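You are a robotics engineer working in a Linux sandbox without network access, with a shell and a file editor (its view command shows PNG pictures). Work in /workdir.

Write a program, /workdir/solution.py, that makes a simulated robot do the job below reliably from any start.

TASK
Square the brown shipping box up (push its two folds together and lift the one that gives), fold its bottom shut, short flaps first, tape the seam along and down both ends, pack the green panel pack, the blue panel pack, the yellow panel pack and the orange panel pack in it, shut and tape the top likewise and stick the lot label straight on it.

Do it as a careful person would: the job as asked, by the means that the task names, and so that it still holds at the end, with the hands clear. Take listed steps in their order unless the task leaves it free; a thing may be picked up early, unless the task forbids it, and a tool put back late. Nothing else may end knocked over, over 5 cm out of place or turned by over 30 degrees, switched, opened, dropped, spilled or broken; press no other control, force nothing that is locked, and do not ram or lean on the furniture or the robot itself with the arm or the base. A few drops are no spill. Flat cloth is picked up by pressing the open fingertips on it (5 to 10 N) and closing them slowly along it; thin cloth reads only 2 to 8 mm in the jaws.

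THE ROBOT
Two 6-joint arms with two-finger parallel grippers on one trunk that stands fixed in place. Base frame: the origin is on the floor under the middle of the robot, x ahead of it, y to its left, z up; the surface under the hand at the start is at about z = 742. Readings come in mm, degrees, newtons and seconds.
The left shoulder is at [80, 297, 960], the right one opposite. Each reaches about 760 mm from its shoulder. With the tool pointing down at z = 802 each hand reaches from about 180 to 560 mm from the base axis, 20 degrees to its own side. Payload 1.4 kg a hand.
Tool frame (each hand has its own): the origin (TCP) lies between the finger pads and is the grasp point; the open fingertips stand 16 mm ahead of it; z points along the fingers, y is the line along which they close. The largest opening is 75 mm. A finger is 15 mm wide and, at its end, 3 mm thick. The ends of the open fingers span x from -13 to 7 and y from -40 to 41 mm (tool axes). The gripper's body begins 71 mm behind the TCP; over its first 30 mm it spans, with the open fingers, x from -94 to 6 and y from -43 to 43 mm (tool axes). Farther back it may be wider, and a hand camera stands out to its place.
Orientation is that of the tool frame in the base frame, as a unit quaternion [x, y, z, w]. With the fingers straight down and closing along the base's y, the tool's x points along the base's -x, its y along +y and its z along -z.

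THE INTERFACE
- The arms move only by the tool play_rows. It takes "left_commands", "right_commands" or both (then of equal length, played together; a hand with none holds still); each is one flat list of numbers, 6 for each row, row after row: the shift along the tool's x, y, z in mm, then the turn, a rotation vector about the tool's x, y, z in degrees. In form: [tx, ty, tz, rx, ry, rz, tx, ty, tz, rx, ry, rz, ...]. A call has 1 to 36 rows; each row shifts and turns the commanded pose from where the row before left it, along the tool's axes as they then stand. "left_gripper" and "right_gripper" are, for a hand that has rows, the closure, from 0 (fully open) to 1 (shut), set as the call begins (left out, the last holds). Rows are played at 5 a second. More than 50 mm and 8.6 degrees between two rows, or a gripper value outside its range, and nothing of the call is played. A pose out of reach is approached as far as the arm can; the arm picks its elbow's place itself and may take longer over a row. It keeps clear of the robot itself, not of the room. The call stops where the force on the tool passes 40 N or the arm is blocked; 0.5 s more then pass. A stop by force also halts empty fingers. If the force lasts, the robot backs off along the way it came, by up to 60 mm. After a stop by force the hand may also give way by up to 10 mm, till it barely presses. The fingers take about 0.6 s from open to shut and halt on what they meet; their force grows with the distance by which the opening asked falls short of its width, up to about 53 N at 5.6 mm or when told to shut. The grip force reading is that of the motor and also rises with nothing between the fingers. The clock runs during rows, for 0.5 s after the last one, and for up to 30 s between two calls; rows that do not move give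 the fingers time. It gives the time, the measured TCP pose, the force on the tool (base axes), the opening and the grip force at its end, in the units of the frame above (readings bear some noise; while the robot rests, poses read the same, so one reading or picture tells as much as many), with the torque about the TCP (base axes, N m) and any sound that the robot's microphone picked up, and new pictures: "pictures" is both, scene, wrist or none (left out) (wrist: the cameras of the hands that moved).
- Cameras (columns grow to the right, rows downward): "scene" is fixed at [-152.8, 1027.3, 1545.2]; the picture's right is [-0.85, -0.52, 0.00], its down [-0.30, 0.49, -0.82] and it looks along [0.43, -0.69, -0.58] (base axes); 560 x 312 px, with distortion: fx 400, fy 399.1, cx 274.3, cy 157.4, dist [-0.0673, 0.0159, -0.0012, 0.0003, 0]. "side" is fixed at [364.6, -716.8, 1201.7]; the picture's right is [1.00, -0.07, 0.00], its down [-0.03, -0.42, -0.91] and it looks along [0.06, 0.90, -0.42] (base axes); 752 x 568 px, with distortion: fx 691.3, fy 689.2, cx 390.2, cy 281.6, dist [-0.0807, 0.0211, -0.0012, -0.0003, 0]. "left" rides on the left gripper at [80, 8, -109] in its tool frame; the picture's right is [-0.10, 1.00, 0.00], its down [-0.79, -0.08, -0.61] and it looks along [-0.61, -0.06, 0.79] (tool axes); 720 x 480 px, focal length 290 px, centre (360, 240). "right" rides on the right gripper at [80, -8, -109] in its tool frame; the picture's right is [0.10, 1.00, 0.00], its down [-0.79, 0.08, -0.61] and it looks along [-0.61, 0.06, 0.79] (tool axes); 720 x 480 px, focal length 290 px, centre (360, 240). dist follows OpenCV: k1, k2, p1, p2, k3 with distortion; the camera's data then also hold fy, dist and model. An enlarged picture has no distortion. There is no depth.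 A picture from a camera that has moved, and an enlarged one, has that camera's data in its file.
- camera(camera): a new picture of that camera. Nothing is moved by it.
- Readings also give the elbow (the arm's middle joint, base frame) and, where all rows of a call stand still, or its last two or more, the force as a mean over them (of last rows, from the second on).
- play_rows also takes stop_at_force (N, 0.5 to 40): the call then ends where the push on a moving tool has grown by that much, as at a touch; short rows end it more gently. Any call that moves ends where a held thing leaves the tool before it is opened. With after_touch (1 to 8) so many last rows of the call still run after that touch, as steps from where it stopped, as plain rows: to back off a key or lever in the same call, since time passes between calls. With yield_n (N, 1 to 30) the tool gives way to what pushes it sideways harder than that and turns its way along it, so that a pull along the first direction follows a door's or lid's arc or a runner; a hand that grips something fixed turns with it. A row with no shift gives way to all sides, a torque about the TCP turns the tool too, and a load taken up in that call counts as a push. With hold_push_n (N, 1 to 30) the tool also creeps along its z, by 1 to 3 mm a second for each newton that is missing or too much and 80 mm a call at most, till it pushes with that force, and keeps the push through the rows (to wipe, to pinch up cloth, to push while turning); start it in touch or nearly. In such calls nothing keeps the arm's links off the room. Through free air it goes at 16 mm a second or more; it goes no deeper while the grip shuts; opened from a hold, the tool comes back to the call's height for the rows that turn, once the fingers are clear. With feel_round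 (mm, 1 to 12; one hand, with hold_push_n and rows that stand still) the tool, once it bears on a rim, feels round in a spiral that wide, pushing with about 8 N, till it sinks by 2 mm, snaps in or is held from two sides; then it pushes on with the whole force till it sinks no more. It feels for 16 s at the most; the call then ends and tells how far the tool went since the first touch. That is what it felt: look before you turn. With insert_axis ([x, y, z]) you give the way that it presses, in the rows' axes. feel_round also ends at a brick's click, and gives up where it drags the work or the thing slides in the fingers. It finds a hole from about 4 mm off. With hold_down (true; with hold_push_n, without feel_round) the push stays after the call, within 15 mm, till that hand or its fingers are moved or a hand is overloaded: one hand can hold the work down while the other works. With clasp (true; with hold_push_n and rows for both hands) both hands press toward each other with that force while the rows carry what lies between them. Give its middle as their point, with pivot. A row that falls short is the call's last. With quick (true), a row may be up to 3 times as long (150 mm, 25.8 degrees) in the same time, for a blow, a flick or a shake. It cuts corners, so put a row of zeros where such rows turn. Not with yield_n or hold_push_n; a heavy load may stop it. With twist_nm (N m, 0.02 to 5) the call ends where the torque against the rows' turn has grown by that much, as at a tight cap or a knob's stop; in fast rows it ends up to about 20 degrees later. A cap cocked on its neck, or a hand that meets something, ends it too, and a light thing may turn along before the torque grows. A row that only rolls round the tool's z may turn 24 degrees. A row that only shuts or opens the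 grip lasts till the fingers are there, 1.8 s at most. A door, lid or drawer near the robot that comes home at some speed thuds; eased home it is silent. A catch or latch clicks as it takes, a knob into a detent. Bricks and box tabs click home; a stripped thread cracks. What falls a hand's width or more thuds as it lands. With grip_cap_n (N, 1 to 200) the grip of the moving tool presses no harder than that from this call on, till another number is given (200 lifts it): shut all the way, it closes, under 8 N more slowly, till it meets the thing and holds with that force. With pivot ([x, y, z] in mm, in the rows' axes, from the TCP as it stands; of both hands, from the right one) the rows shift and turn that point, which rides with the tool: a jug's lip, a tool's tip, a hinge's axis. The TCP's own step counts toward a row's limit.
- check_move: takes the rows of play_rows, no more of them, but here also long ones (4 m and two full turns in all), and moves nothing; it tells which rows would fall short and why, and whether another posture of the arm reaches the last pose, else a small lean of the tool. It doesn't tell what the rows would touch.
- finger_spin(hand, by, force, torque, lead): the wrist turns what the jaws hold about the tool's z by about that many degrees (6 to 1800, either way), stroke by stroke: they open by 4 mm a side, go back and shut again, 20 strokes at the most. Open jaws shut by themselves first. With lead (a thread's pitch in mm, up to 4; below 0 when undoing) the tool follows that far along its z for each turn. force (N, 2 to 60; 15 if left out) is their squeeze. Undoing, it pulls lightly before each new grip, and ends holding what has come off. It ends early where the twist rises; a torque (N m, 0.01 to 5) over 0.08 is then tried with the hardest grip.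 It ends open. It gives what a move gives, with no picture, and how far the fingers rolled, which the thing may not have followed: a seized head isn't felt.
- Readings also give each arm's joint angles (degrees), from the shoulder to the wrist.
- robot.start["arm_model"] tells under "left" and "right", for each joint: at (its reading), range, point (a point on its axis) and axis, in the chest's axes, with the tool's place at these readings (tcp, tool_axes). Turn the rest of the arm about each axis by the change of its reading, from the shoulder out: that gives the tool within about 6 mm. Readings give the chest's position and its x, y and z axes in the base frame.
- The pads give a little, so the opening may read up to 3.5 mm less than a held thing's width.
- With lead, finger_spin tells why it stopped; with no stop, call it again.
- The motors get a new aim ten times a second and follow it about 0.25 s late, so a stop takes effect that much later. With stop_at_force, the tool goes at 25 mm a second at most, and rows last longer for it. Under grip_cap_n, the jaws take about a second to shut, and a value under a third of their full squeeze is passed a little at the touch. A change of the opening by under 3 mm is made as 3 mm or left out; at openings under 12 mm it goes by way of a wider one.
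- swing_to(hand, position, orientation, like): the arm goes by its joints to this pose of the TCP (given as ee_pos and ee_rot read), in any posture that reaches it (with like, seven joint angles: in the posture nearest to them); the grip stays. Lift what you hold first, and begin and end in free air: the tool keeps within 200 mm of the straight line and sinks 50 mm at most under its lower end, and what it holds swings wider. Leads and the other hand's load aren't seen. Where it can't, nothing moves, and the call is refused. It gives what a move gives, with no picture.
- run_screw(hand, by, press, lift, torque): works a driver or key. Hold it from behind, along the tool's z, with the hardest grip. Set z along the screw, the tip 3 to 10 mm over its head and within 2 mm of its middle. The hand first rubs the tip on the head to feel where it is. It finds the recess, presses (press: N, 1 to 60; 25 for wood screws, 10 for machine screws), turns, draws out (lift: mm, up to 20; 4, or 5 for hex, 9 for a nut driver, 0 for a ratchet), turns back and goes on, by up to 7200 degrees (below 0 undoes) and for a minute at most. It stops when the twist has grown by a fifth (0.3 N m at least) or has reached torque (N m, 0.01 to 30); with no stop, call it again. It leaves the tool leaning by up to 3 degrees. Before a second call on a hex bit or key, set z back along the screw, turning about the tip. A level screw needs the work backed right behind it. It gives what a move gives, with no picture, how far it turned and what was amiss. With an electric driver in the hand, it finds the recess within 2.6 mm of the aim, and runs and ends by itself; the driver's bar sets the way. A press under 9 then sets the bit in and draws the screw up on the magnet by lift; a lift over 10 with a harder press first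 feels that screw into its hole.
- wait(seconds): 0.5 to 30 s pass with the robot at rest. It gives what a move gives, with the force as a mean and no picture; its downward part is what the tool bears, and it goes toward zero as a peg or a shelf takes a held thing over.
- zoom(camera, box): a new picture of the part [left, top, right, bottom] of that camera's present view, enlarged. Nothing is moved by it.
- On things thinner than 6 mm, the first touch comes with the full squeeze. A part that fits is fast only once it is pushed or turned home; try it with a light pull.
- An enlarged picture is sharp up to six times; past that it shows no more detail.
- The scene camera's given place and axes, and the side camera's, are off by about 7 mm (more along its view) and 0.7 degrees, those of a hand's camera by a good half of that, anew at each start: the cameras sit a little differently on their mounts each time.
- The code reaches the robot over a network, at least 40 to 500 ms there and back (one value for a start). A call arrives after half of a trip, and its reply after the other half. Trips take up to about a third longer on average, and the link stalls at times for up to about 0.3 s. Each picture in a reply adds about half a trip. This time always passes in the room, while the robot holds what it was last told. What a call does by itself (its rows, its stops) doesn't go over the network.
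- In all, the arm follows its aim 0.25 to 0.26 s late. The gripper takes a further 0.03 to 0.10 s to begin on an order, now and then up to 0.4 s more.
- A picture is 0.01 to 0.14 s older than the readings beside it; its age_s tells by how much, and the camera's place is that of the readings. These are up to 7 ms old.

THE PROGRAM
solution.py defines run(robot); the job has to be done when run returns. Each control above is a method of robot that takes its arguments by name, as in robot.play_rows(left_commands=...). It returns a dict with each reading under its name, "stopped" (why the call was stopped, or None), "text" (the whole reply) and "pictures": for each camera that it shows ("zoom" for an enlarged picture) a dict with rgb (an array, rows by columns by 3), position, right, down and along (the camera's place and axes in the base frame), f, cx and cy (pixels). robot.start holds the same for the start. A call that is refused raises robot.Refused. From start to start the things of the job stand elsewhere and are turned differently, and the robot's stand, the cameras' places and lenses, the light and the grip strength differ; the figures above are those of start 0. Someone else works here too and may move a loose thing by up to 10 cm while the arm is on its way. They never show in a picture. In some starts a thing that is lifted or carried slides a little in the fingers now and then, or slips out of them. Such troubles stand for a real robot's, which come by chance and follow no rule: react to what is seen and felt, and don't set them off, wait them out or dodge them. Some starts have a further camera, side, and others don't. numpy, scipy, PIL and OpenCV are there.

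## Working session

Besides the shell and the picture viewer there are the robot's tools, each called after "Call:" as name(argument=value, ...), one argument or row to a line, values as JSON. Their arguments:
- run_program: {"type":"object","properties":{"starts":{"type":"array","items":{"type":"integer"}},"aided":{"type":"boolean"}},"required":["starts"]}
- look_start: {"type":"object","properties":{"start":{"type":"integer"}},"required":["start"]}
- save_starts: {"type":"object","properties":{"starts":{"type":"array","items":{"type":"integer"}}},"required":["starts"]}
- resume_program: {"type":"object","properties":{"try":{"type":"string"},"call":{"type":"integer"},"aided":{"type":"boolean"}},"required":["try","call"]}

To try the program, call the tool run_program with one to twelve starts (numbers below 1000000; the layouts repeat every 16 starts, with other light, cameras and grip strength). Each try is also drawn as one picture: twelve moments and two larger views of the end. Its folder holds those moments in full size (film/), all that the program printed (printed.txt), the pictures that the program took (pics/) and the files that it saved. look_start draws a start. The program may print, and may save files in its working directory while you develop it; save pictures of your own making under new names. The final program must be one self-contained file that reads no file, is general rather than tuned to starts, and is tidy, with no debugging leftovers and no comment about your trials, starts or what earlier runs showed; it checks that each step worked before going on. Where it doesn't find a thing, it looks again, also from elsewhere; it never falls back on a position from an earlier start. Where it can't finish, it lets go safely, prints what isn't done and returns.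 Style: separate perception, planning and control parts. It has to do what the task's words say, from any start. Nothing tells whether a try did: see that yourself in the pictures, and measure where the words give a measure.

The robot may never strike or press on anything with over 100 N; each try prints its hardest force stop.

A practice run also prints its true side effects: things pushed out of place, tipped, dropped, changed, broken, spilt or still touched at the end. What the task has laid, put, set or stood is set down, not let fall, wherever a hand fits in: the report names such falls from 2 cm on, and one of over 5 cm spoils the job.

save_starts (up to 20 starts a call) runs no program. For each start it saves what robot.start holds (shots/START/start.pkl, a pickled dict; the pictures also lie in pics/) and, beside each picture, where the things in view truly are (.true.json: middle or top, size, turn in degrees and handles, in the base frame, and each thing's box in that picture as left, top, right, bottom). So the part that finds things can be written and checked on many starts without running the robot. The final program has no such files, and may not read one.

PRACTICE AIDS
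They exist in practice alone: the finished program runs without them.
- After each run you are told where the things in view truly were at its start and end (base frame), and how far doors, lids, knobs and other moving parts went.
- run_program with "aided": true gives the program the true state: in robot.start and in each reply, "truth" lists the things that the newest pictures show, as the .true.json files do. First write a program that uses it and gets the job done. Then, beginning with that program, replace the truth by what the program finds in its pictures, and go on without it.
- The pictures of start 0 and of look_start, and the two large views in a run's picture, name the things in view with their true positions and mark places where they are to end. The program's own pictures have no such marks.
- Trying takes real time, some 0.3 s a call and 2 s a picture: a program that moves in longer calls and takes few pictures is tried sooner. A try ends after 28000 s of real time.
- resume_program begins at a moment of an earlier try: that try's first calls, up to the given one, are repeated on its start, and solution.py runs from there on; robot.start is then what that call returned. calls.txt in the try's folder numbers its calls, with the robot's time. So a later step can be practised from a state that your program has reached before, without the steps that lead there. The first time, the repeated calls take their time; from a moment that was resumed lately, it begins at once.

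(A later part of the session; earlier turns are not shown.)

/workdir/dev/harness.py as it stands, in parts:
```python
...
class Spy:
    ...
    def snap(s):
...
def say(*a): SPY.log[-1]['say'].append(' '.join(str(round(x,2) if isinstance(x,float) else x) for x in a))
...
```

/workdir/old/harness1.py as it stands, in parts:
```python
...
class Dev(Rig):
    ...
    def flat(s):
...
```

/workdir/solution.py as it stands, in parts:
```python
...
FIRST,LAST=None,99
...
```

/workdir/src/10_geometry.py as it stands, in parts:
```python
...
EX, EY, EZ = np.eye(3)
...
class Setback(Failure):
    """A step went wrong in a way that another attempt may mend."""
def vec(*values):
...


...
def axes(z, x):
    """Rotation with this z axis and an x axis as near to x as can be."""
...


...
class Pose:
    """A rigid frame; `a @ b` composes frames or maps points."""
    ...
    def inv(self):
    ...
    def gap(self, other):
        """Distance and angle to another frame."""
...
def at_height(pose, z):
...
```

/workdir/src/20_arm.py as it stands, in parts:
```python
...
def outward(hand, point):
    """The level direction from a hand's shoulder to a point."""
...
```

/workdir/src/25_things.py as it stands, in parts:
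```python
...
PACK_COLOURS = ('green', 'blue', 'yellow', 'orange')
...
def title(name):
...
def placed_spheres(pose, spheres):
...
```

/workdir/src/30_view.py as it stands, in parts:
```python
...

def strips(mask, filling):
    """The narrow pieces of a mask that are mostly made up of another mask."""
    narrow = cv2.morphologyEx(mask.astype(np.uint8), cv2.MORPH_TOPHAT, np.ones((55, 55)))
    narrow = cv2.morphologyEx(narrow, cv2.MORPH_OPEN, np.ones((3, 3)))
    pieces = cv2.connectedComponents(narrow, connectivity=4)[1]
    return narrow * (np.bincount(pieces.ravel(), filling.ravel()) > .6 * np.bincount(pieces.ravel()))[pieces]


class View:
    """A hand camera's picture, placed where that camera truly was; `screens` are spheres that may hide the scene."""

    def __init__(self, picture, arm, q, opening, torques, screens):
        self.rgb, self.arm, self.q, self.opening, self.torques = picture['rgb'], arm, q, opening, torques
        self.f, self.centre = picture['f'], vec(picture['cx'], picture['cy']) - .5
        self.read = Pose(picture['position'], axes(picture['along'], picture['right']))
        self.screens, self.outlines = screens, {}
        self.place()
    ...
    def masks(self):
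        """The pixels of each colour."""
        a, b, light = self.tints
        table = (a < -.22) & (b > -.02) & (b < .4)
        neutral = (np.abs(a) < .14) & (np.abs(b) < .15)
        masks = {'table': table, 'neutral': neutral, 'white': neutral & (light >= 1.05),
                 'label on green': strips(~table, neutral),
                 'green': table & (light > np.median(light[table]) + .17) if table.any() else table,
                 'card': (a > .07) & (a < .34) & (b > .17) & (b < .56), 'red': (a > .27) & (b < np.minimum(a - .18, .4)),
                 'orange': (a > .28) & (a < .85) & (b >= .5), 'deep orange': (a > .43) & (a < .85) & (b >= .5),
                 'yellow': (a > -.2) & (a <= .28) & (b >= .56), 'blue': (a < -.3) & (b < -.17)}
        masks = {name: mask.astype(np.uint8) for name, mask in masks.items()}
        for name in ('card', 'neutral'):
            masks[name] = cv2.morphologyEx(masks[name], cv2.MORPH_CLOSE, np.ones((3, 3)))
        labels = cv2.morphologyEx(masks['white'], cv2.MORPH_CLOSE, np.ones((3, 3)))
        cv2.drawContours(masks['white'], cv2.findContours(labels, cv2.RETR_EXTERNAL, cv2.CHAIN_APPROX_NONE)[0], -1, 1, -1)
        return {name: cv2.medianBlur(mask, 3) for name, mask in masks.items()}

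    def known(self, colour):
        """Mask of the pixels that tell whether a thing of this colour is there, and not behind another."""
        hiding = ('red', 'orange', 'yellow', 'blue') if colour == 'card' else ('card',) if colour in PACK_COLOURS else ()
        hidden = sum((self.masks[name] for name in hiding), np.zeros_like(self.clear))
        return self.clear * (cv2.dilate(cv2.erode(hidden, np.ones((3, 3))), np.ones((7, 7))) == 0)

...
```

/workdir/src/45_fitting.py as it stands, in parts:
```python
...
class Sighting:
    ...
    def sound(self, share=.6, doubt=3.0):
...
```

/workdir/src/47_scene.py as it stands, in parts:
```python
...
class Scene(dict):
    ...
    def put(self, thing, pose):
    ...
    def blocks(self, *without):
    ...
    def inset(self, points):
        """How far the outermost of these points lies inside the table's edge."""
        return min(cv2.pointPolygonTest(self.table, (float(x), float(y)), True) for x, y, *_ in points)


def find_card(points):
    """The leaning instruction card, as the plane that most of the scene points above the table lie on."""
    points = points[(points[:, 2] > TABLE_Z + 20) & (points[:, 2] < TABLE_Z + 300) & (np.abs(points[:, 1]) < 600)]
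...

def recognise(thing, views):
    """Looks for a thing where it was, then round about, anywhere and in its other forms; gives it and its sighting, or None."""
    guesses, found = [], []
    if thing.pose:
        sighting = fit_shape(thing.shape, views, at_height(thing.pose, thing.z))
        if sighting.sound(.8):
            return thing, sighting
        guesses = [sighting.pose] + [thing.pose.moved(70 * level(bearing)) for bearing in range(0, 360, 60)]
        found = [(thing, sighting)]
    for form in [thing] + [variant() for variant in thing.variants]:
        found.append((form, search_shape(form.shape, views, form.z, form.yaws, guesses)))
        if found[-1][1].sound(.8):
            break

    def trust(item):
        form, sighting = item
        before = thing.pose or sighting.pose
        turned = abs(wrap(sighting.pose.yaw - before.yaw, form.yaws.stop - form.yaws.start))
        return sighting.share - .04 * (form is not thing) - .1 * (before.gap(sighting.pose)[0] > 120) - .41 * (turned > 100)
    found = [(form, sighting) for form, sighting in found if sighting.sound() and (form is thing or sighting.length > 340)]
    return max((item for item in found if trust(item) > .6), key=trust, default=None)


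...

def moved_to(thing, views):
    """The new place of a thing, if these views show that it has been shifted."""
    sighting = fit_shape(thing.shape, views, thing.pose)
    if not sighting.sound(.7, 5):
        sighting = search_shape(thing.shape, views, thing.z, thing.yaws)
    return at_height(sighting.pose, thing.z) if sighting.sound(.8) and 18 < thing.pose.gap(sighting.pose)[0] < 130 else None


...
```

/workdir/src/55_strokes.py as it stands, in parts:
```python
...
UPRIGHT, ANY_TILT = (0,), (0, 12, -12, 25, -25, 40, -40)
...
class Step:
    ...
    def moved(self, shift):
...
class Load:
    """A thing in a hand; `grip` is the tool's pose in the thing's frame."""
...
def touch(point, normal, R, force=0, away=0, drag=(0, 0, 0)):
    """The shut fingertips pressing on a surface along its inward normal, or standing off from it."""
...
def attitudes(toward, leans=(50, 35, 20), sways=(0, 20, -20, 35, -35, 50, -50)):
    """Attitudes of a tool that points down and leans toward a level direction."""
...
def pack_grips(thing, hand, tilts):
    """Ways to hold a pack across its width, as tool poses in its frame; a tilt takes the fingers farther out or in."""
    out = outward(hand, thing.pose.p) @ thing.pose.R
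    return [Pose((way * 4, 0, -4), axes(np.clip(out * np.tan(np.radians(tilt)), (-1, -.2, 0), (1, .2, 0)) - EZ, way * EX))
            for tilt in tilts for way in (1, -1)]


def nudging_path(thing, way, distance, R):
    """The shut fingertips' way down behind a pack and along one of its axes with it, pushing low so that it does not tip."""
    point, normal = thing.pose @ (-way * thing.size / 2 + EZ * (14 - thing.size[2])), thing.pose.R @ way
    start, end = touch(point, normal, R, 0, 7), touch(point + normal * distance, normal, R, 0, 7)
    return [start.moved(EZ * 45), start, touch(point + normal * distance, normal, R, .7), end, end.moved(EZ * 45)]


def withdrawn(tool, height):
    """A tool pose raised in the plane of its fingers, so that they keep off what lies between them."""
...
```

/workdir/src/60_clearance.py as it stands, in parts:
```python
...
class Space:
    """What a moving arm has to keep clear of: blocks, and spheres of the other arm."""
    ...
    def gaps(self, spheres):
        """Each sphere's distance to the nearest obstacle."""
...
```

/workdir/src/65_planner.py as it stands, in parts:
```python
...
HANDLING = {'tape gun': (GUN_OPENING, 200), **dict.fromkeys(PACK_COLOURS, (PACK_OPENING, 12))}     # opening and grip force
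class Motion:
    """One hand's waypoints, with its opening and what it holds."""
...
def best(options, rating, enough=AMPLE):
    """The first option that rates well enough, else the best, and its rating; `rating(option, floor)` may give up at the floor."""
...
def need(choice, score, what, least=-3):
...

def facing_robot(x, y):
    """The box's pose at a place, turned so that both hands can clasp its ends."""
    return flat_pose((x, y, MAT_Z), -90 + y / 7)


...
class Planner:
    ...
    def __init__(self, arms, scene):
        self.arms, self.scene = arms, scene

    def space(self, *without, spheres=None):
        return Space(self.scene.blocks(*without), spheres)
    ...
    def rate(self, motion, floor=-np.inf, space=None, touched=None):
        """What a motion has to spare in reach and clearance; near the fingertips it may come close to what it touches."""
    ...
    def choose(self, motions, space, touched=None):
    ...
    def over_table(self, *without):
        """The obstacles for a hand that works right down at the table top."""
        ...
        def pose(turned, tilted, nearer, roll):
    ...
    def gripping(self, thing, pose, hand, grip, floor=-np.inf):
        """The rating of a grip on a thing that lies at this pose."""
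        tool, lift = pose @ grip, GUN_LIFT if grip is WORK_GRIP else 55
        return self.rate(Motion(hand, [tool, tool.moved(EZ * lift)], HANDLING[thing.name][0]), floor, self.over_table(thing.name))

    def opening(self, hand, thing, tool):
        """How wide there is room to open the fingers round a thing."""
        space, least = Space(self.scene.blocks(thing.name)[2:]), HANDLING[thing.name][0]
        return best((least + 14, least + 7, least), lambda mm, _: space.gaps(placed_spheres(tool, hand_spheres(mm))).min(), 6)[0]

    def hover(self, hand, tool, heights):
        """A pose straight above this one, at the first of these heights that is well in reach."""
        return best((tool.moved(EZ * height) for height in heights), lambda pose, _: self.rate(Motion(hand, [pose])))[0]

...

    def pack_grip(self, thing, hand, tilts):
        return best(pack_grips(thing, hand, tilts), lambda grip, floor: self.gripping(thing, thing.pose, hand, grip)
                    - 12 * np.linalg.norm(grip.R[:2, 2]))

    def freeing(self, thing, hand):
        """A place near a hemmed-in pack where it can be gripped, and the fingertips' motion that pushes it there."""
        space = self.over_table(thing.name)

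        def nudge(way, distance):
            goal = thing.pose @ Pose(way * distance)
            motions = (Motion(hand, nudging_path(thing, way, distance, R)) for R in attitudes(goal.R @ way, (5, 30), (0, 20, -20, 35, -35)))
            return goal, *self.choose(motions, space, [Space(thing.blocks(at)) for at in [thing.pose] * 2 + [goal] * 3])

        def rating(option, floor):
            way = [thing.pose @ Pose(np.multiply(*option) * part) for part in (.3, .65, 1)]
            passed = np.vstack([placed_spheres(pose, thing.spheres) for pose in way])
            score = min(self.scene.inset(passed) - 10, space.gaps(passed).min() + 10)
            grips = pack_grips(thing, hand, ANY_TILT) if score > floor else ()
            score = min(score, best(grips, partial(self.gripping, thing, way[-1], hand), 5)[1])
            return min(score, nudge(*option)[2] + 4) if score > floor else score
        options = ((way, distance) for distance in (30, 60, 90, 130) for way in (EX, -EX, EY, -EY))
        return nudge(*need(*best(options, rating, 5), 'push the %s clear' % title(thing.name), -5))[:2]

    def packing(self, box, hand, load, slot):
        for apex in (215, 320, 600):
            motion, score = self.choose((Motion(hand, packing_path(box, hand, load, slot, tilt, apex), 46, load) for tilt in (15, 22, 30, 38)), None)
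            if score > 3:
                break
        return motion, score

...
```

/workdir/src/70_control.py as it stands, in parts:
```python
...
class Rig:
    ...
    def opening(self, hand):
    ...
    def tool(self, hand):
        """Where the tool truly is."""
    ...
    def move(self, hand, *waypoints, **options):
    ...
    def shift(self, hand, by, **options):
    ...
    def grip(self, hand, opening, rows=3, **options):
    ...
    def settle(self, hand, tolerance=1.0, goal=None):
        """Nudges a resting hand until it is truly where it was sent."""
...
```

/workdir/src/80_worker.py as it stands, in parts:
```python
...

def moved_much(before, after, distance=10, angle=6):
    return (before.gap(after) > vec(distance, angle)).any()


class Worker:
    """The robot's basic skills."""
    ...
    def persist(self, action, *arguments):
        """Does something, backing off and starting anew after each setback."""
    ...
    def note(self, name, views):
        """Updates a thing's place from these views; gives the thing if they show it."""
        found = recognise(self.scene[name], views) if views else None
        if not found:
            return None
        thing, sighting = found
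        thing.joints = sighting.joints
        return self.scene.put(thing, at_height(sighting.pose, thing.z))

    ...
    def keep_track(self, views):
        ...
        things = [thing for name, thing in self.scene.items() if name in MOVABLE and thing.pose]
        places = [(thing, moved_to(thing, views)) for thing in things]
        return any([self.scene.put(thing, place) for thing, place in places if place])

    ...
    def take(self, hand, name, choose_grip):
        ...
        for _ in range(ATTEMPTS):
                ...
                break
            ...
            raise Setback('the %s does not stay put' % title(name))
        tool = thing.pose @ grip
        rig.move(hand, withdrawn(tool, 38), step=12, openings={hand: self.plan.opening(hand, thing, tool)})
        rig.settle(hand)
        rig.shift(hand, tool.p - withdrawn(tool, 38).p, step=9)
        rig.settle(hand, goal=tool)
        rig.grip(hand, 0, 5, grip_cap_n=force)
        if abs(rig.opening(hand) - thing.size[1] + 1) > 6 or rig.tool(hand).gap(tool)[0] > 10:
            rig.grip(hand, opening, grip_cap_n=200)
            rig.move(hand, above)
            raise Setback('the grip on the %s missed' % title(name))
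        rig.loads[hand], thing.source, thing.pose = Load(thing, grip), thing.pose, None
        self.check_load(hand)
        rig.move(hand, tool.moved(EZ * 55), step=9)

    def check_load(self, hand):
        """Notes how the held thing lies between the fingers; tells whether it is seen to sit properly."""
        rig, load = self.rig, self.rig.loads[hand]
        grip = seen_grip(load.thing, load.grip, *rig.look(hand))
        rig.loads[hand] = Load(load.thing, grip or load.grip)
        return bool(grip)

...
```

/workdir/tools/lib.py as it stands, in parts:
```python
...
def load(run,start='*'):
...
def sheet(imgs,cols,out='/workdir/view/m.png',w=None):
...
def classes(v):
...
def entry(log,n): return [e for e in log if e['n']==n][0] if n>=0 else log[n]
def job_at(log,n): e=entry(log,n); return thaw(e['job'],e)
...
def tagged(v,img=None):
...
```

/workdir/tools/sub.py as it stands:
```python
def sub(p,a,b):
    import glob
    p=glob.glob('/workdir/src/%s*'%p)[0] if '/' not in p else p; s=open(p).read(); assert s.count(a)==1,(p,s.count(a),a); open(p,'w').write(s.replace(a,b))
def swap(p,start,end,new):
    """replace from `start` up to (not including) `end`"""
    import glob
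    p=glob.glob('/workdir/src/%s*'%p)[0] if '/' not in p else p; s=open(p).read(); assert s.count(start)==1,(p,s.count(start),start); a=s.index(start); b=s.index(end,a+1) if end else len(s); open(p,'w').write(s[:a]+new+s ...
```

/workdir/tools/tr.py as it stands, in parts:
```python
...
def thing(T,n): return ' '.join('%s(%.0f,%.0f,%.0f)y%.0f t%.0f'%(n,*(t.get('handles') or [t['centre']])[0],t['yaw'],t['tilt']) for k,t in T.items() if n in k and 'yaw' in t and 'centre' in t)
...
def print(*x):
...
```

```bash
cd /workdir && cat > /tmp/e.py <<'E'
exec(open('/workdir/tools/sub.py').read())
swap('30','def strips(','class View','''def labels_on(ground, neutral, light):
    """The narrow, mostly neutral patches that lie amid a ground colour and are lighter than it."""
    narrow = cv2.morphologyEx(np.uint8(~ground), cv2.MORPH_TOPHAT, np.ones((55, 55)))
    count, patches = cv2.connectedComponents(cv2.morphologyEx(narrow, cv2.MORPH_OPEN, np.ones((3, 3))), connectivity=4)
    rims = cv2.dilate(patches.astype(np.uint16), np.ones((5, 5))) * (patches == 0)

    def mean(image, areas):
        return np.bincount(areas.ravel(), image.ravel(), count) / np.maximum(np.bincount(areas.ravel(), None, count), 1)
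    fitting = (mean(neutral, patches) > .6) & (mean(ground, rims) > .68) & (mean(light, patches) > mean(light, rims) + .1)
    return fitting[patches] & (patches > 0)


''')
sub('30',"strips(~table, neutral)","labels_on(table, neutral, light)")
sub('30',"""        hiding = ('red', 'orange', 'yellow', 'blue') if colour == 'card' else ('card',) if colour in PACK_COLOURS else ()
        hidden = sum((self.masks[name] for name in hiding), np.zeros_like(self.clear))""",
"""        hidden = sum((self.masks[name] for name in HIDDEN_BY.get(colour, ())), np.zeros_like(self.clear))""")
sub('30',"\n\ndef labels_on","\nHIDDEN_BY = {'card': ('red', 'orange', 'yellow', 'blue'), **dict.fromkeys((*PACK_COLOURS, 'label on green', 'neutral'), ('card',))}\n\n\ndef labels_on")
# sightings off the table
sub('47','''def recognise(thing, views):''','''def recognise(thing, views, scene):''')
sub('47','''        if found[-1][1].sound(.8):
            break
''','''        if found[-1][1].sound(.8) and scene.holds(found[-1][1]):
            break
''')
sub('47','''    found = [(form, sighting) for form, sighting in found if sighting.sound() and (form is thing or sighting.length > 340)]''',
'''    found = [(form, sighting) for form, sighting in found
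             if sighting.sound() and scene.holds(sighting) and (form is thing or sighting.length > form.least_outline)]''')
sub('47','''        return min(cv2.pointPolygonTest(self.table, (float(x), float(y)), True) for x, y, *_ in points)
''','''        return min(cv2.pointPolygonTest(self.table, (float(x), float(y)), True) for x, y, *_ in points)

    def holds(self, sighting):
        return self.table is None or self.inset([sighting.pose.p]) > -5
''')
E
python3 /tmp/e.py; grep -n "recognise\|moved_to" dev/*.py tools/*.py | cut -c1-200; cat dev/harness.py
```

```text
dev/harness.py:60:    _tap(globals(),'recognise',lambda r,t,*a,**k:say('see',t.name,*((r[1].pose.p,round(r[1].pose.yaw,1),r[1].joints,'share',float(r[1].share),'doubt',float(r[1].doubt)) if r else('NO
tools/boxtest.py:10:            t0=time.time(); f=recognise(t,V); n+=1
tools/dry.py:63:    N['recognise']=lambda t,v,*a:(t,N['Sighting'](t.pose or true_pose(t.name),t.shape.joints,1,500,.5))
tools/dry_patch.py:1:moved_to=lambda *a:None
tools/surveys.py:13:            f=recognise(sc[n],vs); o.append('%.2f'%f[1].share if f else ' -- ')


# ---------------------------------------------------------------- development harness
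import pickle, time, traceback, io, sys, zlib
np.set_printoptions(precision=1, suppress=True, linewidth=200)
class _P(pickle.Pickler):
    def persistent_id(s,o):
        if isinstance(o,Spy): return '<robot>'
        if isinstance(o,dict) and 'left_ee_pos' in o: return '<reading>'
        if isinstance(o,View): return '<view>'
        n=getattr(o,'__name__',None) if callable(o) else None
        return n if n and globals().get(n) is o else None
def freeze(o):
    f=io.BytesIO(); _P(f).dump(o); return zlib.compress(f.getvalue())
def thaw(b,spy=None,reading=None):
    class U(pickle.Unpickler):
        def persistent_load(s,n): return spy if n=='<robot>' else reading if n=='<reading>' else None if n=='<view>' else globals()[n]
    return U(io.BytesIO(zlib.decompress(b))).load()
class Spy:
    def __init__(s,robot):
        s.r=robot; s.start=robot.start; s.Refused=robot.Refused; s.n=0; s.log=[]; s.truth={}; s.cpu=time.process_time(); s.job=None
        if RESUME: s.n=RESUME['n']; s.truth=RESUME['truth']
        s.note(robot.start,'start',{})
    def note(s,r,what,kw):
        for t in r.get('truth') or []:
            k=t['name'].replace('brown shipping ','')
            if s.truth.get(k)!=t: s.truth[k]=t
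        e={k:v for k,v in {**(s.job.rig.reading if s.job and what in('camera','zoom') else {}),**r}.items() if k not in('truth','pictures','text','arm_model') and 'chest' not in k}
        f=sys._getframe(); where=[]
        while f:
            if f.f_globals is globals() and f.f_code.co_name not in("note","call","f","run",'persist','play','follow','move','sweep','<lambda>','w','<module>','<listcomp>'): where.append(f.f_code.co_name)
            f=f.f_back
        e.update(n=s.n,what=what,truth=dict(s.truth),fresh=[t['name'].replace('brown shipping ','') for t in r.get('truth') or []],args={k:(len(v)//6 if 'commands' in k else v) for k,v in kw.items()},where=where[::-1],say=[],views=[])
        s.log.append(e)
    def snap(s):
        if s.job: s.log[-1].update(job=freeze(s.job),step=s.step)
    def __getattr__(s,name):
        def f(**kw):
            cpu=time.process_time()-s.cpu
            if 'job' not in s.log[-1]: s.snap()
            r=getattr(s.r,name)(**kw); s.n+=1; s.note(r,name,kw); s.log[-1]['cpu']=cpu; s.cpu=time.process_time()
            return r
        return f
def say(*a): SPY.log[-1]['say'].append(' '.join(str(round(x,2) if isinstance(x,float) else x) for x in a))
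def _tap(owner,name,after):
    old=owner[name] if isinstance(owner,dict) else getattr(owner,name)
    def w(*a,**k):
        r=old(*a,**k); after(r,*a,**k); return r
    owner.__setitem__(name,w) if isinstance(owner,dict) else setattr(owner,name,w)
def _keep(r,v,picture,arm,q,opening,torques=0,screens=()):
    if type(SPY.r).__name__=='Mock': return
    jpg=cv2.imencode('.jpg',v.rgb,[cv2.IMWRITE_JPEG_QUALITY,93,cv2.IMWRITE_JPEG_SAMPLING_FACTOR,cv2.IMWRITE_JPEG_SAMPLING_FACTOR_444])[1]
    SPY.log[-1]['views'].append(dict(picture=dict(picture,rgb=jpg),hand=arm.hand,q=q,opening=opening,torques=torques,screens=np.float32(screens)))
def _print(*a): say('PRINT',*a); sys.stdout.write('[%d] %s\n'%(SPY.n,' '.join(map(str,a))[:130]))
def run(robot):
    global SPY, print
    SPY=spy=Spy(robot); print=_print
    _tap(View,'__init__',_keep)
    if robot.start.get('truth'): _tap(Rig,'look',lambda r,*a:spy.step and spy.camera(camera='scene'))
    _tap(globals(),'recognise',lambda r,t,*a,**k:say('see',t.name,*((r[1].pose.p,round(r[1].pose.yaw,1),r[1].joints,'share',float(r[1].share),'doubt',float(r[1].doubt)) if r else('NOT FOUND',))))
    _tap(globals(),'fit_shape',lambda r,*a,**k:sys._getframe(2).f_code.co_name.startswith(('confirm','check')) and say('conf',r.pose.p,round(r.pose.yaw,1),r.joints,'share',float(r.share),'doubt',float(r.doubt)))
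    _tap(globals(),'need',lambda r,c,score,what,*a:say('need',what,float(score)))
    _tap(Rig,'overshoot',lambda r,g,h:say('overshoot',h,float(r)))
    _tap(Worker,'check_load',lambda r,w,h:say('load',r,w.rig.loads[h].grip.p))
    job=thaw(RESUME['job'],spy,dict(RESUME['read'],text='')) if RESUME else Job(spy)
    job.rig.last=dict.fromkeys(HANDS); spy.job=job; steps=job.steps(); spy.step=FIRST if FIRST is not None else RESUME['step'] if RESUME else 0
    try:
        if 'main' in globals(): return main(job)
        while spy.step<min(len(steps),LAST+1):
            say('STEP',spy.step,steps[spy.step][0]); spy.snap()
            job.persist(steps[spy.step][1]); spy.step+=1
        spy.snap()
        print('reached step',spy.step,'t',job.rig.reading['time'])
    except Exception as e:
        say(traceback.format_exc()[-1500:] if not isinstance(e,Failure) else '')
        print('EXC step',spy.step,repr(e)[:100]); print([f'{f.name}:{f.lineno}' for f in traceback.extract_tb(e.__traceback__)][-5:])
        if type(robot).__name__=='Mock' and not isinstance(e,Failure): raise
    finally:
        if 'job' not in spy.log[-1]: spy.snap()
        pickle.dump(spy.log,open('log.pkl','wb'))
```

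```bash
cd /workdir && cat > /tmp/e.py <<'E'
exec(open('/workdir/tools/sub.py').read())
sub('47','form.least_outline','340')
sub('47','def moved_to(thing, views):','def moved_to(thing, views, scene):')
sub('47','''    return at_height(sighting.pose, thing.z) if sighting.sound(.8) and 18 < thing.pose.gap(sighting.pose)[0] < 130 else None''',
'''    shifted = sighting.sound(.8) and scene.holds(sighting) and 18 < thing.pose.gap(sighting.pose)[0] < 130
    return at_height(sighting.pose, thing.z) if shifted else None''')
sub('80','recognise(self.scene[name], views)','recognise(self.scene[name], views, self.scene)')
sub('80','moved_to(thing, views))','moved_to(thing, views, self.scene))')
# grips
sub('55','(-1, -.2, 0), (1, .2, 0)','(-1, -.27, 0), (1, .27, 0)')
sub('65','''        self.arms, self.scene = arms, scene
''','''        self.arms, self.scene = arms, scene
        self.missed = []        # the tool poses of grips that have failed
''')
sub('65','''        return self.rate(Motion(hand, [tool, tool.moved(EZ * lift)], HANDLING''','''        return self.rate(Motion(hand, [tool, withdrawn(tool, lift)], HANDLING''')
sub('65','''        space, least = Space(self.scene.blocks(thing.name)[2:]), HANDLING[thing.name][0]''','''        space, least = self.over_table(thing.name), HANDLING[thing.name][0]''')
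sub('65','''        """A pose straight above this one, at the first of these heights that is well in reach."""
        return best((tool.moved(EZ * height) for height in heights)''','''        """A pose above this one, at the first of these heights that is well in reach."""
        return best((withdrawn(tool, height) for height in heights)''')
swap('65','    def pack_grip(','    def packing(','''    def pack_grip(self, thing, hand, tilts):
        """The best grip on a lying pack, among those that have not failed where it lies, and its rating."""
        grips = [grip for grip in pack_grips(thing, hand, tilts)
                 if not upended(thing) and all(moved_much(thing.pose @ grip, tool) for tool in self.missed)]
        return best(grips, lambda grip, _: self.gripping(thing, thing.pose, hand, grip) - 12 * np.linalg.norm(grip.R[:2, 2]))

    def freeing(self, thing, hand):
        """A place near a hemmed-in or upended pack where it can be gripped, and the fingertips' motion that pushes it there."""
        space = self.over_table(thing.name)

        def nudge(way, distance):
            goal = thing.pose @ Pose(way * distance)
            motions = (Motion(hand, nudging_path(thing, way, distance, R)) for R in attitudes(goal.R @ way, (5, 30), (0, 20, -20, 35, -35)))
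            return goal, *self.choose(motions, space, [Space(thing.blocks(at)) for at in [thing.pose] * 2 + [goal] * 3])

        def rating(option, floor):
            way = [thing.pose @ Pose(np.multiply(*option) * part) for part in (.3, .65, 1)]
            passed = np.vstack([placed_spheres(pose, thing.spheres) for pose in way])
            score = min(self.scene.inset(passed) - 10, space.gaps(passed).min() + 10)
            grips = pack_grips(thing, hand, ANY_TILT) if score > floor else ()
            score = min(score, best(grips, partial(self.gripping, thing, way[-1], hand), 5)[1])
            return min(score, nudge(*option)[2] + 4) if score > floor else score
        options = ((way, distance) for distance in ((80,) if upended(thing) else (30, 60, 90, 130)) for way in (EY, -EY, EX, -EX))
        return nudge(*need(*best(options, rating, 5), 'push the %s clear' % title(thing.name), -5))[:2]

''')
swap('55','def nudging_path(','    start, end = touch(point, normal, R, 0, 7)','''def upended(thing):
    return thing.size[2] > thing.size[0]


def nudging_path(thing, way, distance, R):
    """The shut fingertips' way down behind a pack and along one of its axes: low, so that it slides, or high to lay it flat."""
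    depth = 20 if upended(thing) else thing.size[2] - 14
    point, normal = thing.pose @ (-way * thing.size / 2 - EZ * depth), thing.pose.R @ way
''')
sub('80','''def moved_much(before, after, distance=10, angle=6):
    return (before.gap(after) > vec(distance, angle)).any()


''','')
sub('65','def facing_robot(','''def moved_much(before, after, distance=10, angle=6):
    return (before.gap(after) > vec(distance, angle)).any()


def facing_robot(''')
swap('80','        tool = thing.pose @ grip\n        rig.move(hand, withdrawn(tool, 38)','    def check_load','''        tool = thing.pose @ grip
        self.plan.missed.append(tool)
        rig.move(hand, withdrawn(tool, 38), step=12, openings={hand: self.plan.opening(hand, thing, tool)})
        rig.settle(hand)
        rig.shift(hand, tool.p - withdrawn(tool, 38).p, step=9)
        rig.settle(hand, goal=tool)
        rig.grip(hand, 0, 5, grip_cap_n=force)
        held = felt_form(thing, rig.opening(hand))
        if not held or rig.tool(hand).gap(tool)[0] > 10:
            rig.grip(hand, opening, grip_cap_n=200)
            rig.move(hand, above)
            raise Setback('the grip on the %s missed' % title(name))
        self.plan.missed.pop()
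        held.source = at_height(thing.pose, held.z)
        rig.loads[hand] = Load(self.scene.put(held, None), held.source.inv() @ tool)
        self.check_load(hand)
        rig.move(hand, withdrawn(tool, 55), step=9)

''')
E
python3 /tmp/e.py; cat > /tmp/a.py <<'E'
import glob,pickle,numpy as np
o=[]
for d in sorted(glob.glob('/workdir/runs/08[34]_start*')+glob.glob('/workdir/runs/07[235]_start*')):
    L=pickle.load(open(d+'/log.pkl','rb'))
    for e in L:
        if e['args'].get('grip_cap_n')==12: o.append([e[h+'_width'] for h in('left','right') if h+'_commands' in e['args']][0])
print(np.sort(o)[:25],np.sort(o)[-25:],np.percentile(o,(25,50,75)),len(o))
E
python3 /tmp/a.py; grep -n "is WORK_GRIP" src/*.py
```

```text
[ 0.   0.   0.   0.   0.   0.  39.4 39.4 39.4 39.7 45.1 45.1 45.1 45.1
 45.1 45.1 45.1 45.1 45.1 45.1 45.1 45.1 45.2 45.2 45.2] [46.4 46.4 46.4 46.4 46.5 46.5 46.7 46.7 47.  47.1 47.1 47.4 47.4 47.5
 47.5 47.7 47.7 48.  48.  48.1 48.3 49.  49.9 50.2 50.2] [45.2 45.4 45.5] 240
src/65_planner.py:225:        tool, lift = pose @ grip, GUN_LIFT if grip is WORK_GRIP else 55
```

```bash
cd /workdir && cat > /tmp/e.py <<'E'
exec(open('/workdir/tools/sub.py').read())
sub('80','''        held = felt_form(thing, rig.opening(hand))
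        if not held or rig''','''        if abs(rig.opening(hand) - thing.size[1]) > 8 or rig''')
sub('80','''        held.source = at_height(thing.pose, held.z)
        rig.loads[hand] = Load(self.scene.put(held, None), held.source.inv() @ tool)
''','''        rig.loads[hand], thing.source, thing.pose = Load(thing, grip), thing.pose, None
''')
E
python3 /tmp/e.py; sed -i 's/recognise(t,V)/recognise(t,V,Scene())/' tools/boxtest.py; sed -i 's/recognise(sc\[n\],vs)/recognise(sc[n],vs,sc)/' tools/surveys.py; cat tools/surveys.py | head -20; (timeout 500 python3 tools/packviews.py 83 && timeout 300 python3 tools/packtest.py) | tail -20
```

```text
exec(open('/workdir/tools/lib.py').read())
for d in sorted(glob.glob('/workdir/runs/*_start*'))[int(sys.argv[2])::2]:
    r,s=os.path.basename(d).split('_start')
    if int(r)<int(sys.argv[1]) or not os.path.exists(d+'/log.pkl'): continue
    log=pickle.load(open(d+'/log.pkl','rb'))
    if log[0]['n']: continue
    ns=[e['n'] for e in log if e['where'][:2]==['survey','look_around'] and e['n']<45]
    if len(ns)<2: continue
    arms=job_at(log,ns[1]).rig.arms; vs=pics(log,ns[0],ns[-1],arms); sc=Scene(); out=[]
    def note():
        o=[]
        for n in sc:
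            f=recognise(sc[n],vs,sc); o.append('%.2f'%f[1].share if f else ' -- ')
            if f: sc.put(f[0],at_height(f[1].pose,f[0].z))
        return ' '.join(o)
    a=note(); e=height_error(sc,vs)
    for arm in arms.values(): arm.errors[8]-=e
    for v in vs: v.place()
    b=note(); T=log[0]['truth']; T={**entry(log,ns[-1])['truth'],**T}
    off=[np.linalg.norm(sc[c].pose.p[:2]-T[c+' panel pack']['centre'][:2]) for c in PACK_COLOURS if sc[c].pose and c+' panel pack' in T]
217
083_99:333 green 0.00 60.0 [ 1.  -5.6  0. ]
084_138:344 blue 0.53 1.8 [ 0.  -3.8  0.2]
53 [[  0.     1.     1.     1.     1.  ]
 [  1.4    1.41   1.43   2.42  60.  ]
 [  0.01   0.02   0.3    0.69   4.  ]
 [  0.   129.79 173.53 176.12 177.64]]
[('1.0', '3.2', '54', '083_111:370'), ('1.0', '3.0', '75', '083_108:94'), ('1.0', '2.7', '64', '083_110:124'), ('1.0', '2.3', '117', '084_142:433'), ('1.0', '2.3', '67', '083_98:85'), ('1.0', '2.2', '82', '083_96:440'), ('1.0', '1.9', '80', '083_98:407'), ('1.0', '1.7', '85', '083_110:425'), ('1.0', '1.5', '92', '083_110:464'), ('0.8', '3.6', '65', '083_106:44')] 12
```

```bash
cd /workdir && cat > dev/x3.py <<'E'
def main(job):
    job.plan.missed=[]
    steps=job.steps()
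    for k in range(SPY.step,LAST+1):
        SPY.step=k; say('STEP',k,steps[k][0]); SPY.snap(); job.persist(steps[k][1])
    print('done')
E
./build.py 84_147@7 last=7 dev/x3.py
```

```text
resume 084_start147 call 303 step 7
```

```bash
cd /workdir && cat > /tmp/a.py <<'E'
exec(open('/workdir/tools/lib.py').read())
V=pickle.load(open('/tmp/packviews.pkl','rb')); ims=[]
for v in V:
    if v.tag in('083_99:333','084_138:344','084_142:433'):
        c=classes(v); c[v.masks['label on green']>0]=(255,0,255); ims+=[tagged(v),c]
sheet(ims[::2]+ims[1::2],3,w=500)
E
python3 /tmp/a.py
```

```text
(no output)
```

View /workdir/view/m.png

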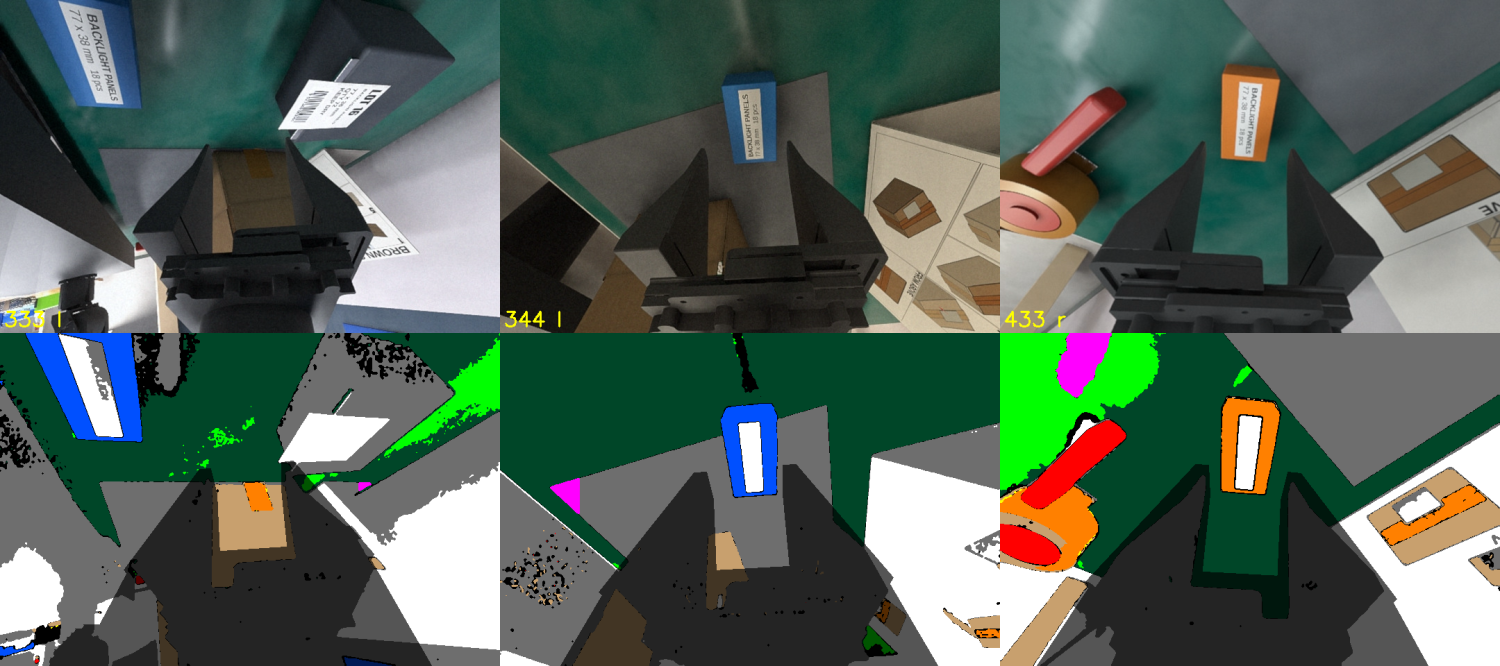

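Call:
resume_program(
  try="084_start147",
  call=303,
  aided=true,
)

```text
start 147: the program ran to its end; ended at 706 s after 11 calls; force stops 0; side effects: none; picture: runs/085_start147/film.png
truly, at the start (base frame, mm): brown shipping box middle [343.0, -61.0, 744.0], turned -76.0 degrees; green panel pack middle [283.0, 133.0, 760.0], turned -1.0 degrees; brown shipping box inside top [299.0, -72.0, 820.0], turned -76.0 degrees; blue panel pack middle [208.0, 236.0, 760.0], turned -90.0 degrees; yellow panel pack middle [233.0, -403.0, 761.0], turned -106.0 degrees; orange panel pack middle [482.0, -419.0, 760.0], turned -102.0 degrees; lot label middle [395.0, 248.0, 815.0], turned -85.0 degrees; brown shipping box left wall middle [334.0, -27.0, 750.0], turned to 2.0 degrees (shut 90.0, open 0.0); brown shipping box left top flap middle [416.0, -7.0, 750.0], turned to 0.0 degrees (shut 90.0, open 0.0); label feeder middle [433.0, 251.0, 777.0], turned -85.0 degrees; brown shipping box left bottom flap middle [252.0, -48.0, 750.0], turned to 0.0 degrees (shut 90.0, open 0.0); brown shipping box back bottom flap middle [293.0, -228.0, 753.0], turned to 0.0 degrees (shut 90.0, open 0.0); brown shipping box front top flap middle [429.0, -40.0, 744.0], turned to 0.0 degrees (shut 90.0, open 0.0); brown shipping box back wall middle [379.0, -207.0, 753.0], turned to 178.0 degrees (shut 90.0, open 0.0); brown shipping box right bottom flap middle [305.0, -261.0, 746.0], turned to -0.0 degrees (shut 90.0, open 0.0); brown shipping box front bottom flap middle [256.0, -83.0, 744.0], turned to 0.0 degrees (shut 90.0, open 0.0)
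truly, at the end (base frame, mm): brown shipping box middle [469.0, -60.0, 794.0], turned -97.0 degrees; green panel pack middle [423.0, -50.0, 768.0], turned -97.0 degrees; brown shipping box inside top [393.0, -50.0, 750.0], turned -97.0 degrees; blue panel pack middle [208.0, 236.0, 760.0], turned -90.0 degrees; yellow panel pack middle [233.0, -403.0, 761.0], turned -106.0 degrees; orange panel pack middle [462.0, -438.0, 760.0], turned -109.0 degrees; lot label middle [395.0, 248.0, 815.0], turned -85.0 degrees; brown shipping box left top flap middle [407.0, 58.0, 879.0], turned to -1.5 degrees (shut 90.0, open 0.0); label feeder middle [433.0, 251.0, 777.0], turned -85.0 degrees; brown shipping box left wall middle [407.0, 57.0, 794.0], turned to 87.4 degrees (shut 90.0, open 0.0); brown shipping box back top flap middle [317.0, -47.0, 883.0], turned to 1.2 degrees (shut 90.0, open 0.0); brown shipping box right top flap middle [379.0, -164.0, 879.0], turned to -0.0 degrees (shut 90.0, open 0.0); brown shipping box back wall middle [316.0, -47.0, 794.0], turned to 92.6 degrees (shut 90.0, open 0.0); brown shipping box left bottom flap middle [404.0, 19.0, 748.0], turned to 90.0 degrees (shut 90.0, open 0.0); brown shipping box right wall middle [378.0, -164.0, 794.0], turned to 87.4 degrees (shut 90.0, open 0.0); red tape gun middle [316.0, -573.0, 769.0], turned 2.0 degrees
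truly, parts that move: brown shipping box left wall turns from 90 (shut) to 0 (open) degrees: 2 at the start, 2 to 135 on the way, 87.4 at the end; brown shipping box left top flap turns from 90 (shut) to 0 (open) degrees: 0 at the start, -1.6 to 0 on the way, -1.5 at the end; brown shipping box left bottom flap turns from 90 (shut) to 0 (open) degrees: 0 at the start, 0 to 169.9 on the way, 90 at the end; brown shipping box back bottom flap turns from 90 (shut) to 0 (open) degrees: 0 at the start, -0.9 to 90.4 on the way, 90.3 at the end; brown shipping box front top flap turns from 90 (shut) to 0 (open) degrees: 0 at the start, -2.1 to 1.8 on the way, -0.3 at the end; brown shipping box back wall turns from 90 (shut) to 0 (open) degrees: 178 at the start, 45 to 178 on the way, 92.6 at the end; brown shipping box right bottom flap turns from 90 (shut) to 0 (open) degrees: -0 at the start, -0 to 169.3 on the way, 90.3 at the end; brown shipping box front bottom flap turns from 90 (shut) to 0 (open) degrees: 0 at the start, -0.6 to 90.4 on the way, 90.3 at the end
[309] Trying again: a move was out of reach.
[310] Trying again: there is no room or reach to push the blue panel pack clear.
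[311] Trying again: there is no room or reach to push the blue panel pack clear.
[312] Trying again: there is no room or reach to push the blue panel pack clear.
[313] Trying again: there is no room or reach to push the blue panel pack clear.
[314] EXC step 7 Setback('there is no room or reach to push the blue panel pack clear')
[314] ['move_pack:2148', 'free_pack:2137', 'freeing:1643', 'w:2617', 'need:1409']
```

```bash
cd /workdir && sed -i 's/mean(light, rims) + .1)/mean(light, rims) + .17)/' src/30_view.py; python3 tools/tr.py 85 147 300 312 -a -h | cut -c1-260; cat > /tmp/a.py <<'E'
exec(open('/workdir/tools/plan.py').read())
L=load(85,147); J=job_at(L,308); P=J.plan; t=P.scene['blue']; print(t.pose.p)
print([ (k,v) for k,v in entry(L,309).items() if 'reach' in k])
for n in (307,308,309):
    e=entry(L,n); R=Rotation.from_quat(e['left_ee_rot']).as_matrix(); print(n,e['left_ee_pos'],R[:,2]*100,e['left_width'],e['left_joint angles'],job_at(L,n).rig.aim['left'].p,job_at(L,n).rig.tool('left').p,job_at(L,n).rig.tool('left').R[:,2]*100)
print(P.arms['left'].errors)
for g in pack_grips(t,'left',ANY_TILT): print((t.pose@g).R[:,2]*100,P.gripping(t,t.pose,'left',g))
E
python3 /tmp/a.py; ls dev; cat runs/074*/printed.txt | head -30
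```

```text
303 680s __init__    mid(392,-54,794)y-97 t90 w87 B90/90/90/90 T-2/-0/-0/1
       STEP 7 pack the blue panel pack | need grip the blue panel pack -5.02
304 686s take>go>travel L  l[225,230,845] F[1,-1,-1] w57.6 
305 687s take_pack>take>look L  l[225,229,845] F[0,-1,-1] w57.6 
306 687s move_pack>take_pack>take    
       see blue [203.4 239.  780.7] 90.4 [] share 1.0 doubt 1.16
307 690s move_pack>take_pack>take L  l[214,232,812] F[1,0,1] w57.6 
308 691s take_pack>take>settle L  l[214,232,808] F[0,1,0] w57.6 
309 693s take_pack>take>shift L  l[207,231,778] F[0,0,0] w57.6  left hand out of reach, approached as far as the arm can:row 5 (row 5: the arm would meet the robot's body; short by 6.0 mm an
       PRINT Trying again: a move was out of reach.
310 694s main>recover LR  l[214,226,808] F[0,0,-1] w57.6 r[240,-364,1022] F[0,0,-1] w74.9 
       PRINT Trying again: there is no room or reach to push the blue panel pack clear.
311 697s main>recover LR  l[222,222,838] F[1,0,-1] w57.6 r[240,-365,1022] F[1,0,-1] w74.9 
       PRINT Trying again: there is no room or reach to push the blue panel pack clear.
312 700s main>recover LR  l[229,218,883] F[0,0,0] w57.6 r[239,-366,1022] F[0,-1,0] w74.9 
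       PRINT Trying again: there is no room or reach to push the blue panel pack clear.
[203.4 239.  780. ]
[('left hand out of reach, approached as far as the arm can', "row 5 (row 5: the arm would meet the robot's body; short by 6.0 mm and 0.0 degrees)")]
307 [214.3, 232.0, 811.6] [-20.1  16.7 -96.5] 57.6 [15.5, 1.9, 0.0, 145.0, 46.9, 96.1, 106.3] [214.2 231.9 807.7] [212.9 235.3 815.5] [-25.7  18.2 -94.9]
308 [214.0, 232.3, 807.5] [-20.1  16.7 -96.5] 57.6 [15.5, 2.8, 0.0, 145.4, 45.7, 96.2, 106.3] [214.3 231.7 803.6] [212.6 235.7 811.5] [-25.7  18.3 -94.9]
309 [207.4, 231.3, 777.5] [-20.1  16.6 -96.5] 57.6 [16.3, 8.3, 0.0, 149.4, 36.2, 95.9, 107.3] [207.3 231.2 777.6] [206.  234.8 781.5] [-25.7  18.2 -94.9]
[-0.  -0.   0.4  3.1 -0.  -1.2 14.6 -0.9  2.2  2.3 -3.7 -0.3  0.2 -0.3  0. ]
[   0.    0. -100.] -18.752487590362136
[   0.    0. -100.] -19.084795712676225
[ 19.1  -8.1 -97.8] -29.23377244855064
[ 19.1  -8.1 -97.8] -30.535123934233525
[-19.1   8.1 -97.8] -7.914550359013077
[-19.1   8.1 -97.8] -7.2383682470600945
[ 25.8 -17.4 -95. ] -34.64735425266099
[ 25.8 -17.4 -95. ] -41.56091084252628
[-25.8  17.4 -95. ] -5.741607385039146
[-25.8  17.4 -95. ] -3.517360293348503
[ 25.  -30.5 -91.9] -36.88285552940886
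[ 25.  -30.5 -91.9] -36.911909882782766
[-25.   30.5 -91.9] -8.766455330100428
[-25.   30.5 -91.9] -3.5726806210111306
cal1.py
e1.py
e10.py
e11.py
e12.py
e13.py
e14.py
e15.py
e16.py
e17.py
e18.py
e19.py
e2.py
e20.py
e21.py
e22.py
e23.py
e24.py
e25.py
e26.py
e27.py
e28.py
e29.py
e3.py
e30.py
e31.py
e32.py
e33.py
e34.py
e35.py
e36.py
e37.py
e38.py
e39.py
e4.py
e40.py
e5.py
e6.py
e7.py
e8.py
e9.py
harness.py
lib0.py
x1.py
x2.py
x3.py
x_self.py
[3] left hand would fall short: row 14, 15, 16, 17, 18, 19, 20, 21, 22, 23, 24, 25, 26, 27, 28, 29, 30, 31, 32, 33, 34 (row 
```

```bash
cd /workdir && cat > /tmp/e.py <<'E'
exec(open('/workdir/tools/sub.py').read())
swap('55','    out = outward(hand, thing.pose.p) @ thing.pose.R','def upended','''    def fingers(tilt):
        limits = vec(1, .12 + .007 * abs(tilt), 0)
        return np.clip(outward(hand, thing.pose.p) @ thing.pose.R * np.tan(np.radians(tilt)), -limits, limits) - EZ
    return [Pose((way * 4, 0, -4), axes(fingers(tilt), way * EX)) for tilt in tilts for way in (1, -1)]


''')
sub('65','''        return best(grips, lambda grip, _: self.gripping(thing, thing.pose, hand, grip) - 12 * np.linalg.norm(grip.R[:2, 2]))
''','''        rating = partial(self.gripping, thing, thing.pose, hand)
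        grip, _ = best(grips, lambda grip, _: rating(grip) - 12 * np.linalg.norm(grip.R[:2, 2]))
        return grip, rating(grip) if grip else -np.inf
''')
E
python3 /tmp/e.py; ./build.py 84_147@7 last=7 dev/x3.py
```

```text
resume 084_start147 call 303 step 7
```

Call:
resume_program(
  try="084_start147",
  call=303,
  aided=true,
)

```text
start 147: the program ran to its end; ended at 767 s after 54 calls; force stops 0; side effects: none; picture: runs/086_start147/film.png
truly, at the start (base frame, mm): brown shipping box middle [343.0, -61.0, 744.0], turned -76.0 degrees; green panel pack middle [283.0, 133.0, 760.0], turned -1.0 degrees; brown shipping box inside top [299.0, -72.0, 820.0], turned -76.0 degrees; blue panel pack middle [208.0, 236.0, 760.0], turned -90.0 degrees; yellow panel pack middle [233.0, -403.0, 761.0], turned -106.0 degrees; orange panel pack middle [482.0, -419.0, 760.0], turned -102.0 degrees; lot label middle [395.0, 248.0, 815.0], turned -85.0 degrees; brown shipping box left wall middle [334.0, -27.0, 750.0], turned to 2.0 degrees (shut 90.0, open 0.0); brown shipping box left top flap middle [416.0, -7.0, 750.0], turned to 0.0 degrees (shut 90.0, open 0.0); label feeder middle [433.0, 251.0, 777.0], turned -85.0 degrees; brown shipping box left bottom flap middle [252.0, -48.0, 750.0], turned to 0.0 degrees (shut 90.0, open 0.0); brown shipping box back bottom flap middle [293.0, -228.0, 753.0], turned to 0.0 degrees (shut 90.0, open 0.0); brown shipping box front top flap middle [429.0, -40.0, 744.0], turned to 0.0 degrees (shut 90.0, open 0.0); brown shipping box back wall middle [379.0, -207.0, 753.0], turned to 178.0 degrees (shut 90.0, open 0.0); brown shipping box right bottom flap middle [305.0, -261.0, 746.0], turned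 to -0.0 degrees (shut 90.0, open 0.0); brown shipping box front bottom flap middle [256.0, -83.0, 744.0], turned to 0.0 degrees (shut 90.0, open 0.0)
truly, at the end (base frame, mm): brown shipping box middle [470.0, -61.0, 794.0], turned -98.0 degrees; green panel pack middle [424.0, -50.0, 768.0], turned -98.0 degrees; brown shipping box inside top [394.0, -50.0, 750.0], turned -98.0 degrees; blue panel pack middle [365.0, -44.0, 768.0], turned -98.0 degrees; yellow panel pack middle [233.0, -403.0, 761.0], turned -106.0 degrees; orange panel pack middle [462.0, -438.0, 760.0], turned -109.0 degrees; lot label middle [395.0, 248.0, 815.0], turned -85.0 degrees; brown shipping box back top flap middle [316.0, -46.0, 883.0], turned to -1.1 degrees (shut 90.0, open 0.0); brown shipping box front top flap middle [470.0, -61.0, 883.0], turned to -0.3 degrees (shut 90.0, open 0.0); brown shipping box left top flap middle [409.0, 58.0, 879.0], turned to -1.5 degrees (shut 90.0, open 0.0); brown shipping box right top flap middle [378.0, -165.0, 879.0], turned to -0.7 degrees (shut 90.0, open 0.0); brown shipping box back wall middle [317.0, -46.0, 794.0], turned to 92.6 degrees (shut 90.0, open 0.0); brown shipping box left wall middle [409.0, 57.0, 794.0], turned to 87.4 degrees (shut 90.0, open 0.0); brown shipping box right wall middle [378.0, -164.0, 794.0], turned to 87.4 degrees (shut 90.0, open 0.0); brown shipping box back bottom flap middle [355.0, -51.0, 744.0], turned to 90.3 degrees (shut 90.0, open 0.0); brown shipping box left bottom flap middle [405.0, 19.0, 748.0], turned to 90.0 degrees (shut 90.0, open 0.0)
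truly, parts that move: brown shipping box left wall turns from 90 (shut) to 0 (open) degrees: 2 at the start, 2 to 87.4 on the way, 87.4 at the end; brown shipping box left top flap turns from 90 (shut) to 0 (open) degrees: 0 at the start, -1.5 to 0 on the way, -1.5 at the end; brown shipping box left bottom flap turns from 90 (shut) to 0 (open) degrees: 0 at the start, 0 to 90 on the way, 90 at the end; brown shipping box back bottom flap turns from 90 (shut) to 0 (open) degrees: 0 at the start, 0 to 90.3 on the way, 90.3 at the end; brown shipping box front top flap turns from 90 (shut) to 0 (open) degrees: 0 at the start, -0.3 to 0 on the way, -0.3 at the end; brown shipping box back wall turns from 90 (shut) to 0 (open) degrees: 178 at the start, 92.6 to 178 on the way, 92.6 at the end; brown shipping box right bottom flap turns from 90 (shut) to 0 (open) degrees: -0 at the start, -0 to 90.2 on the way, 90 at the end; brown shipping box front bottom flap turns from 90 (shut) to 0 (open) degrees: 0 at the start, 0 to 90.3 on the way, 90.3 at the end
[357] done
```

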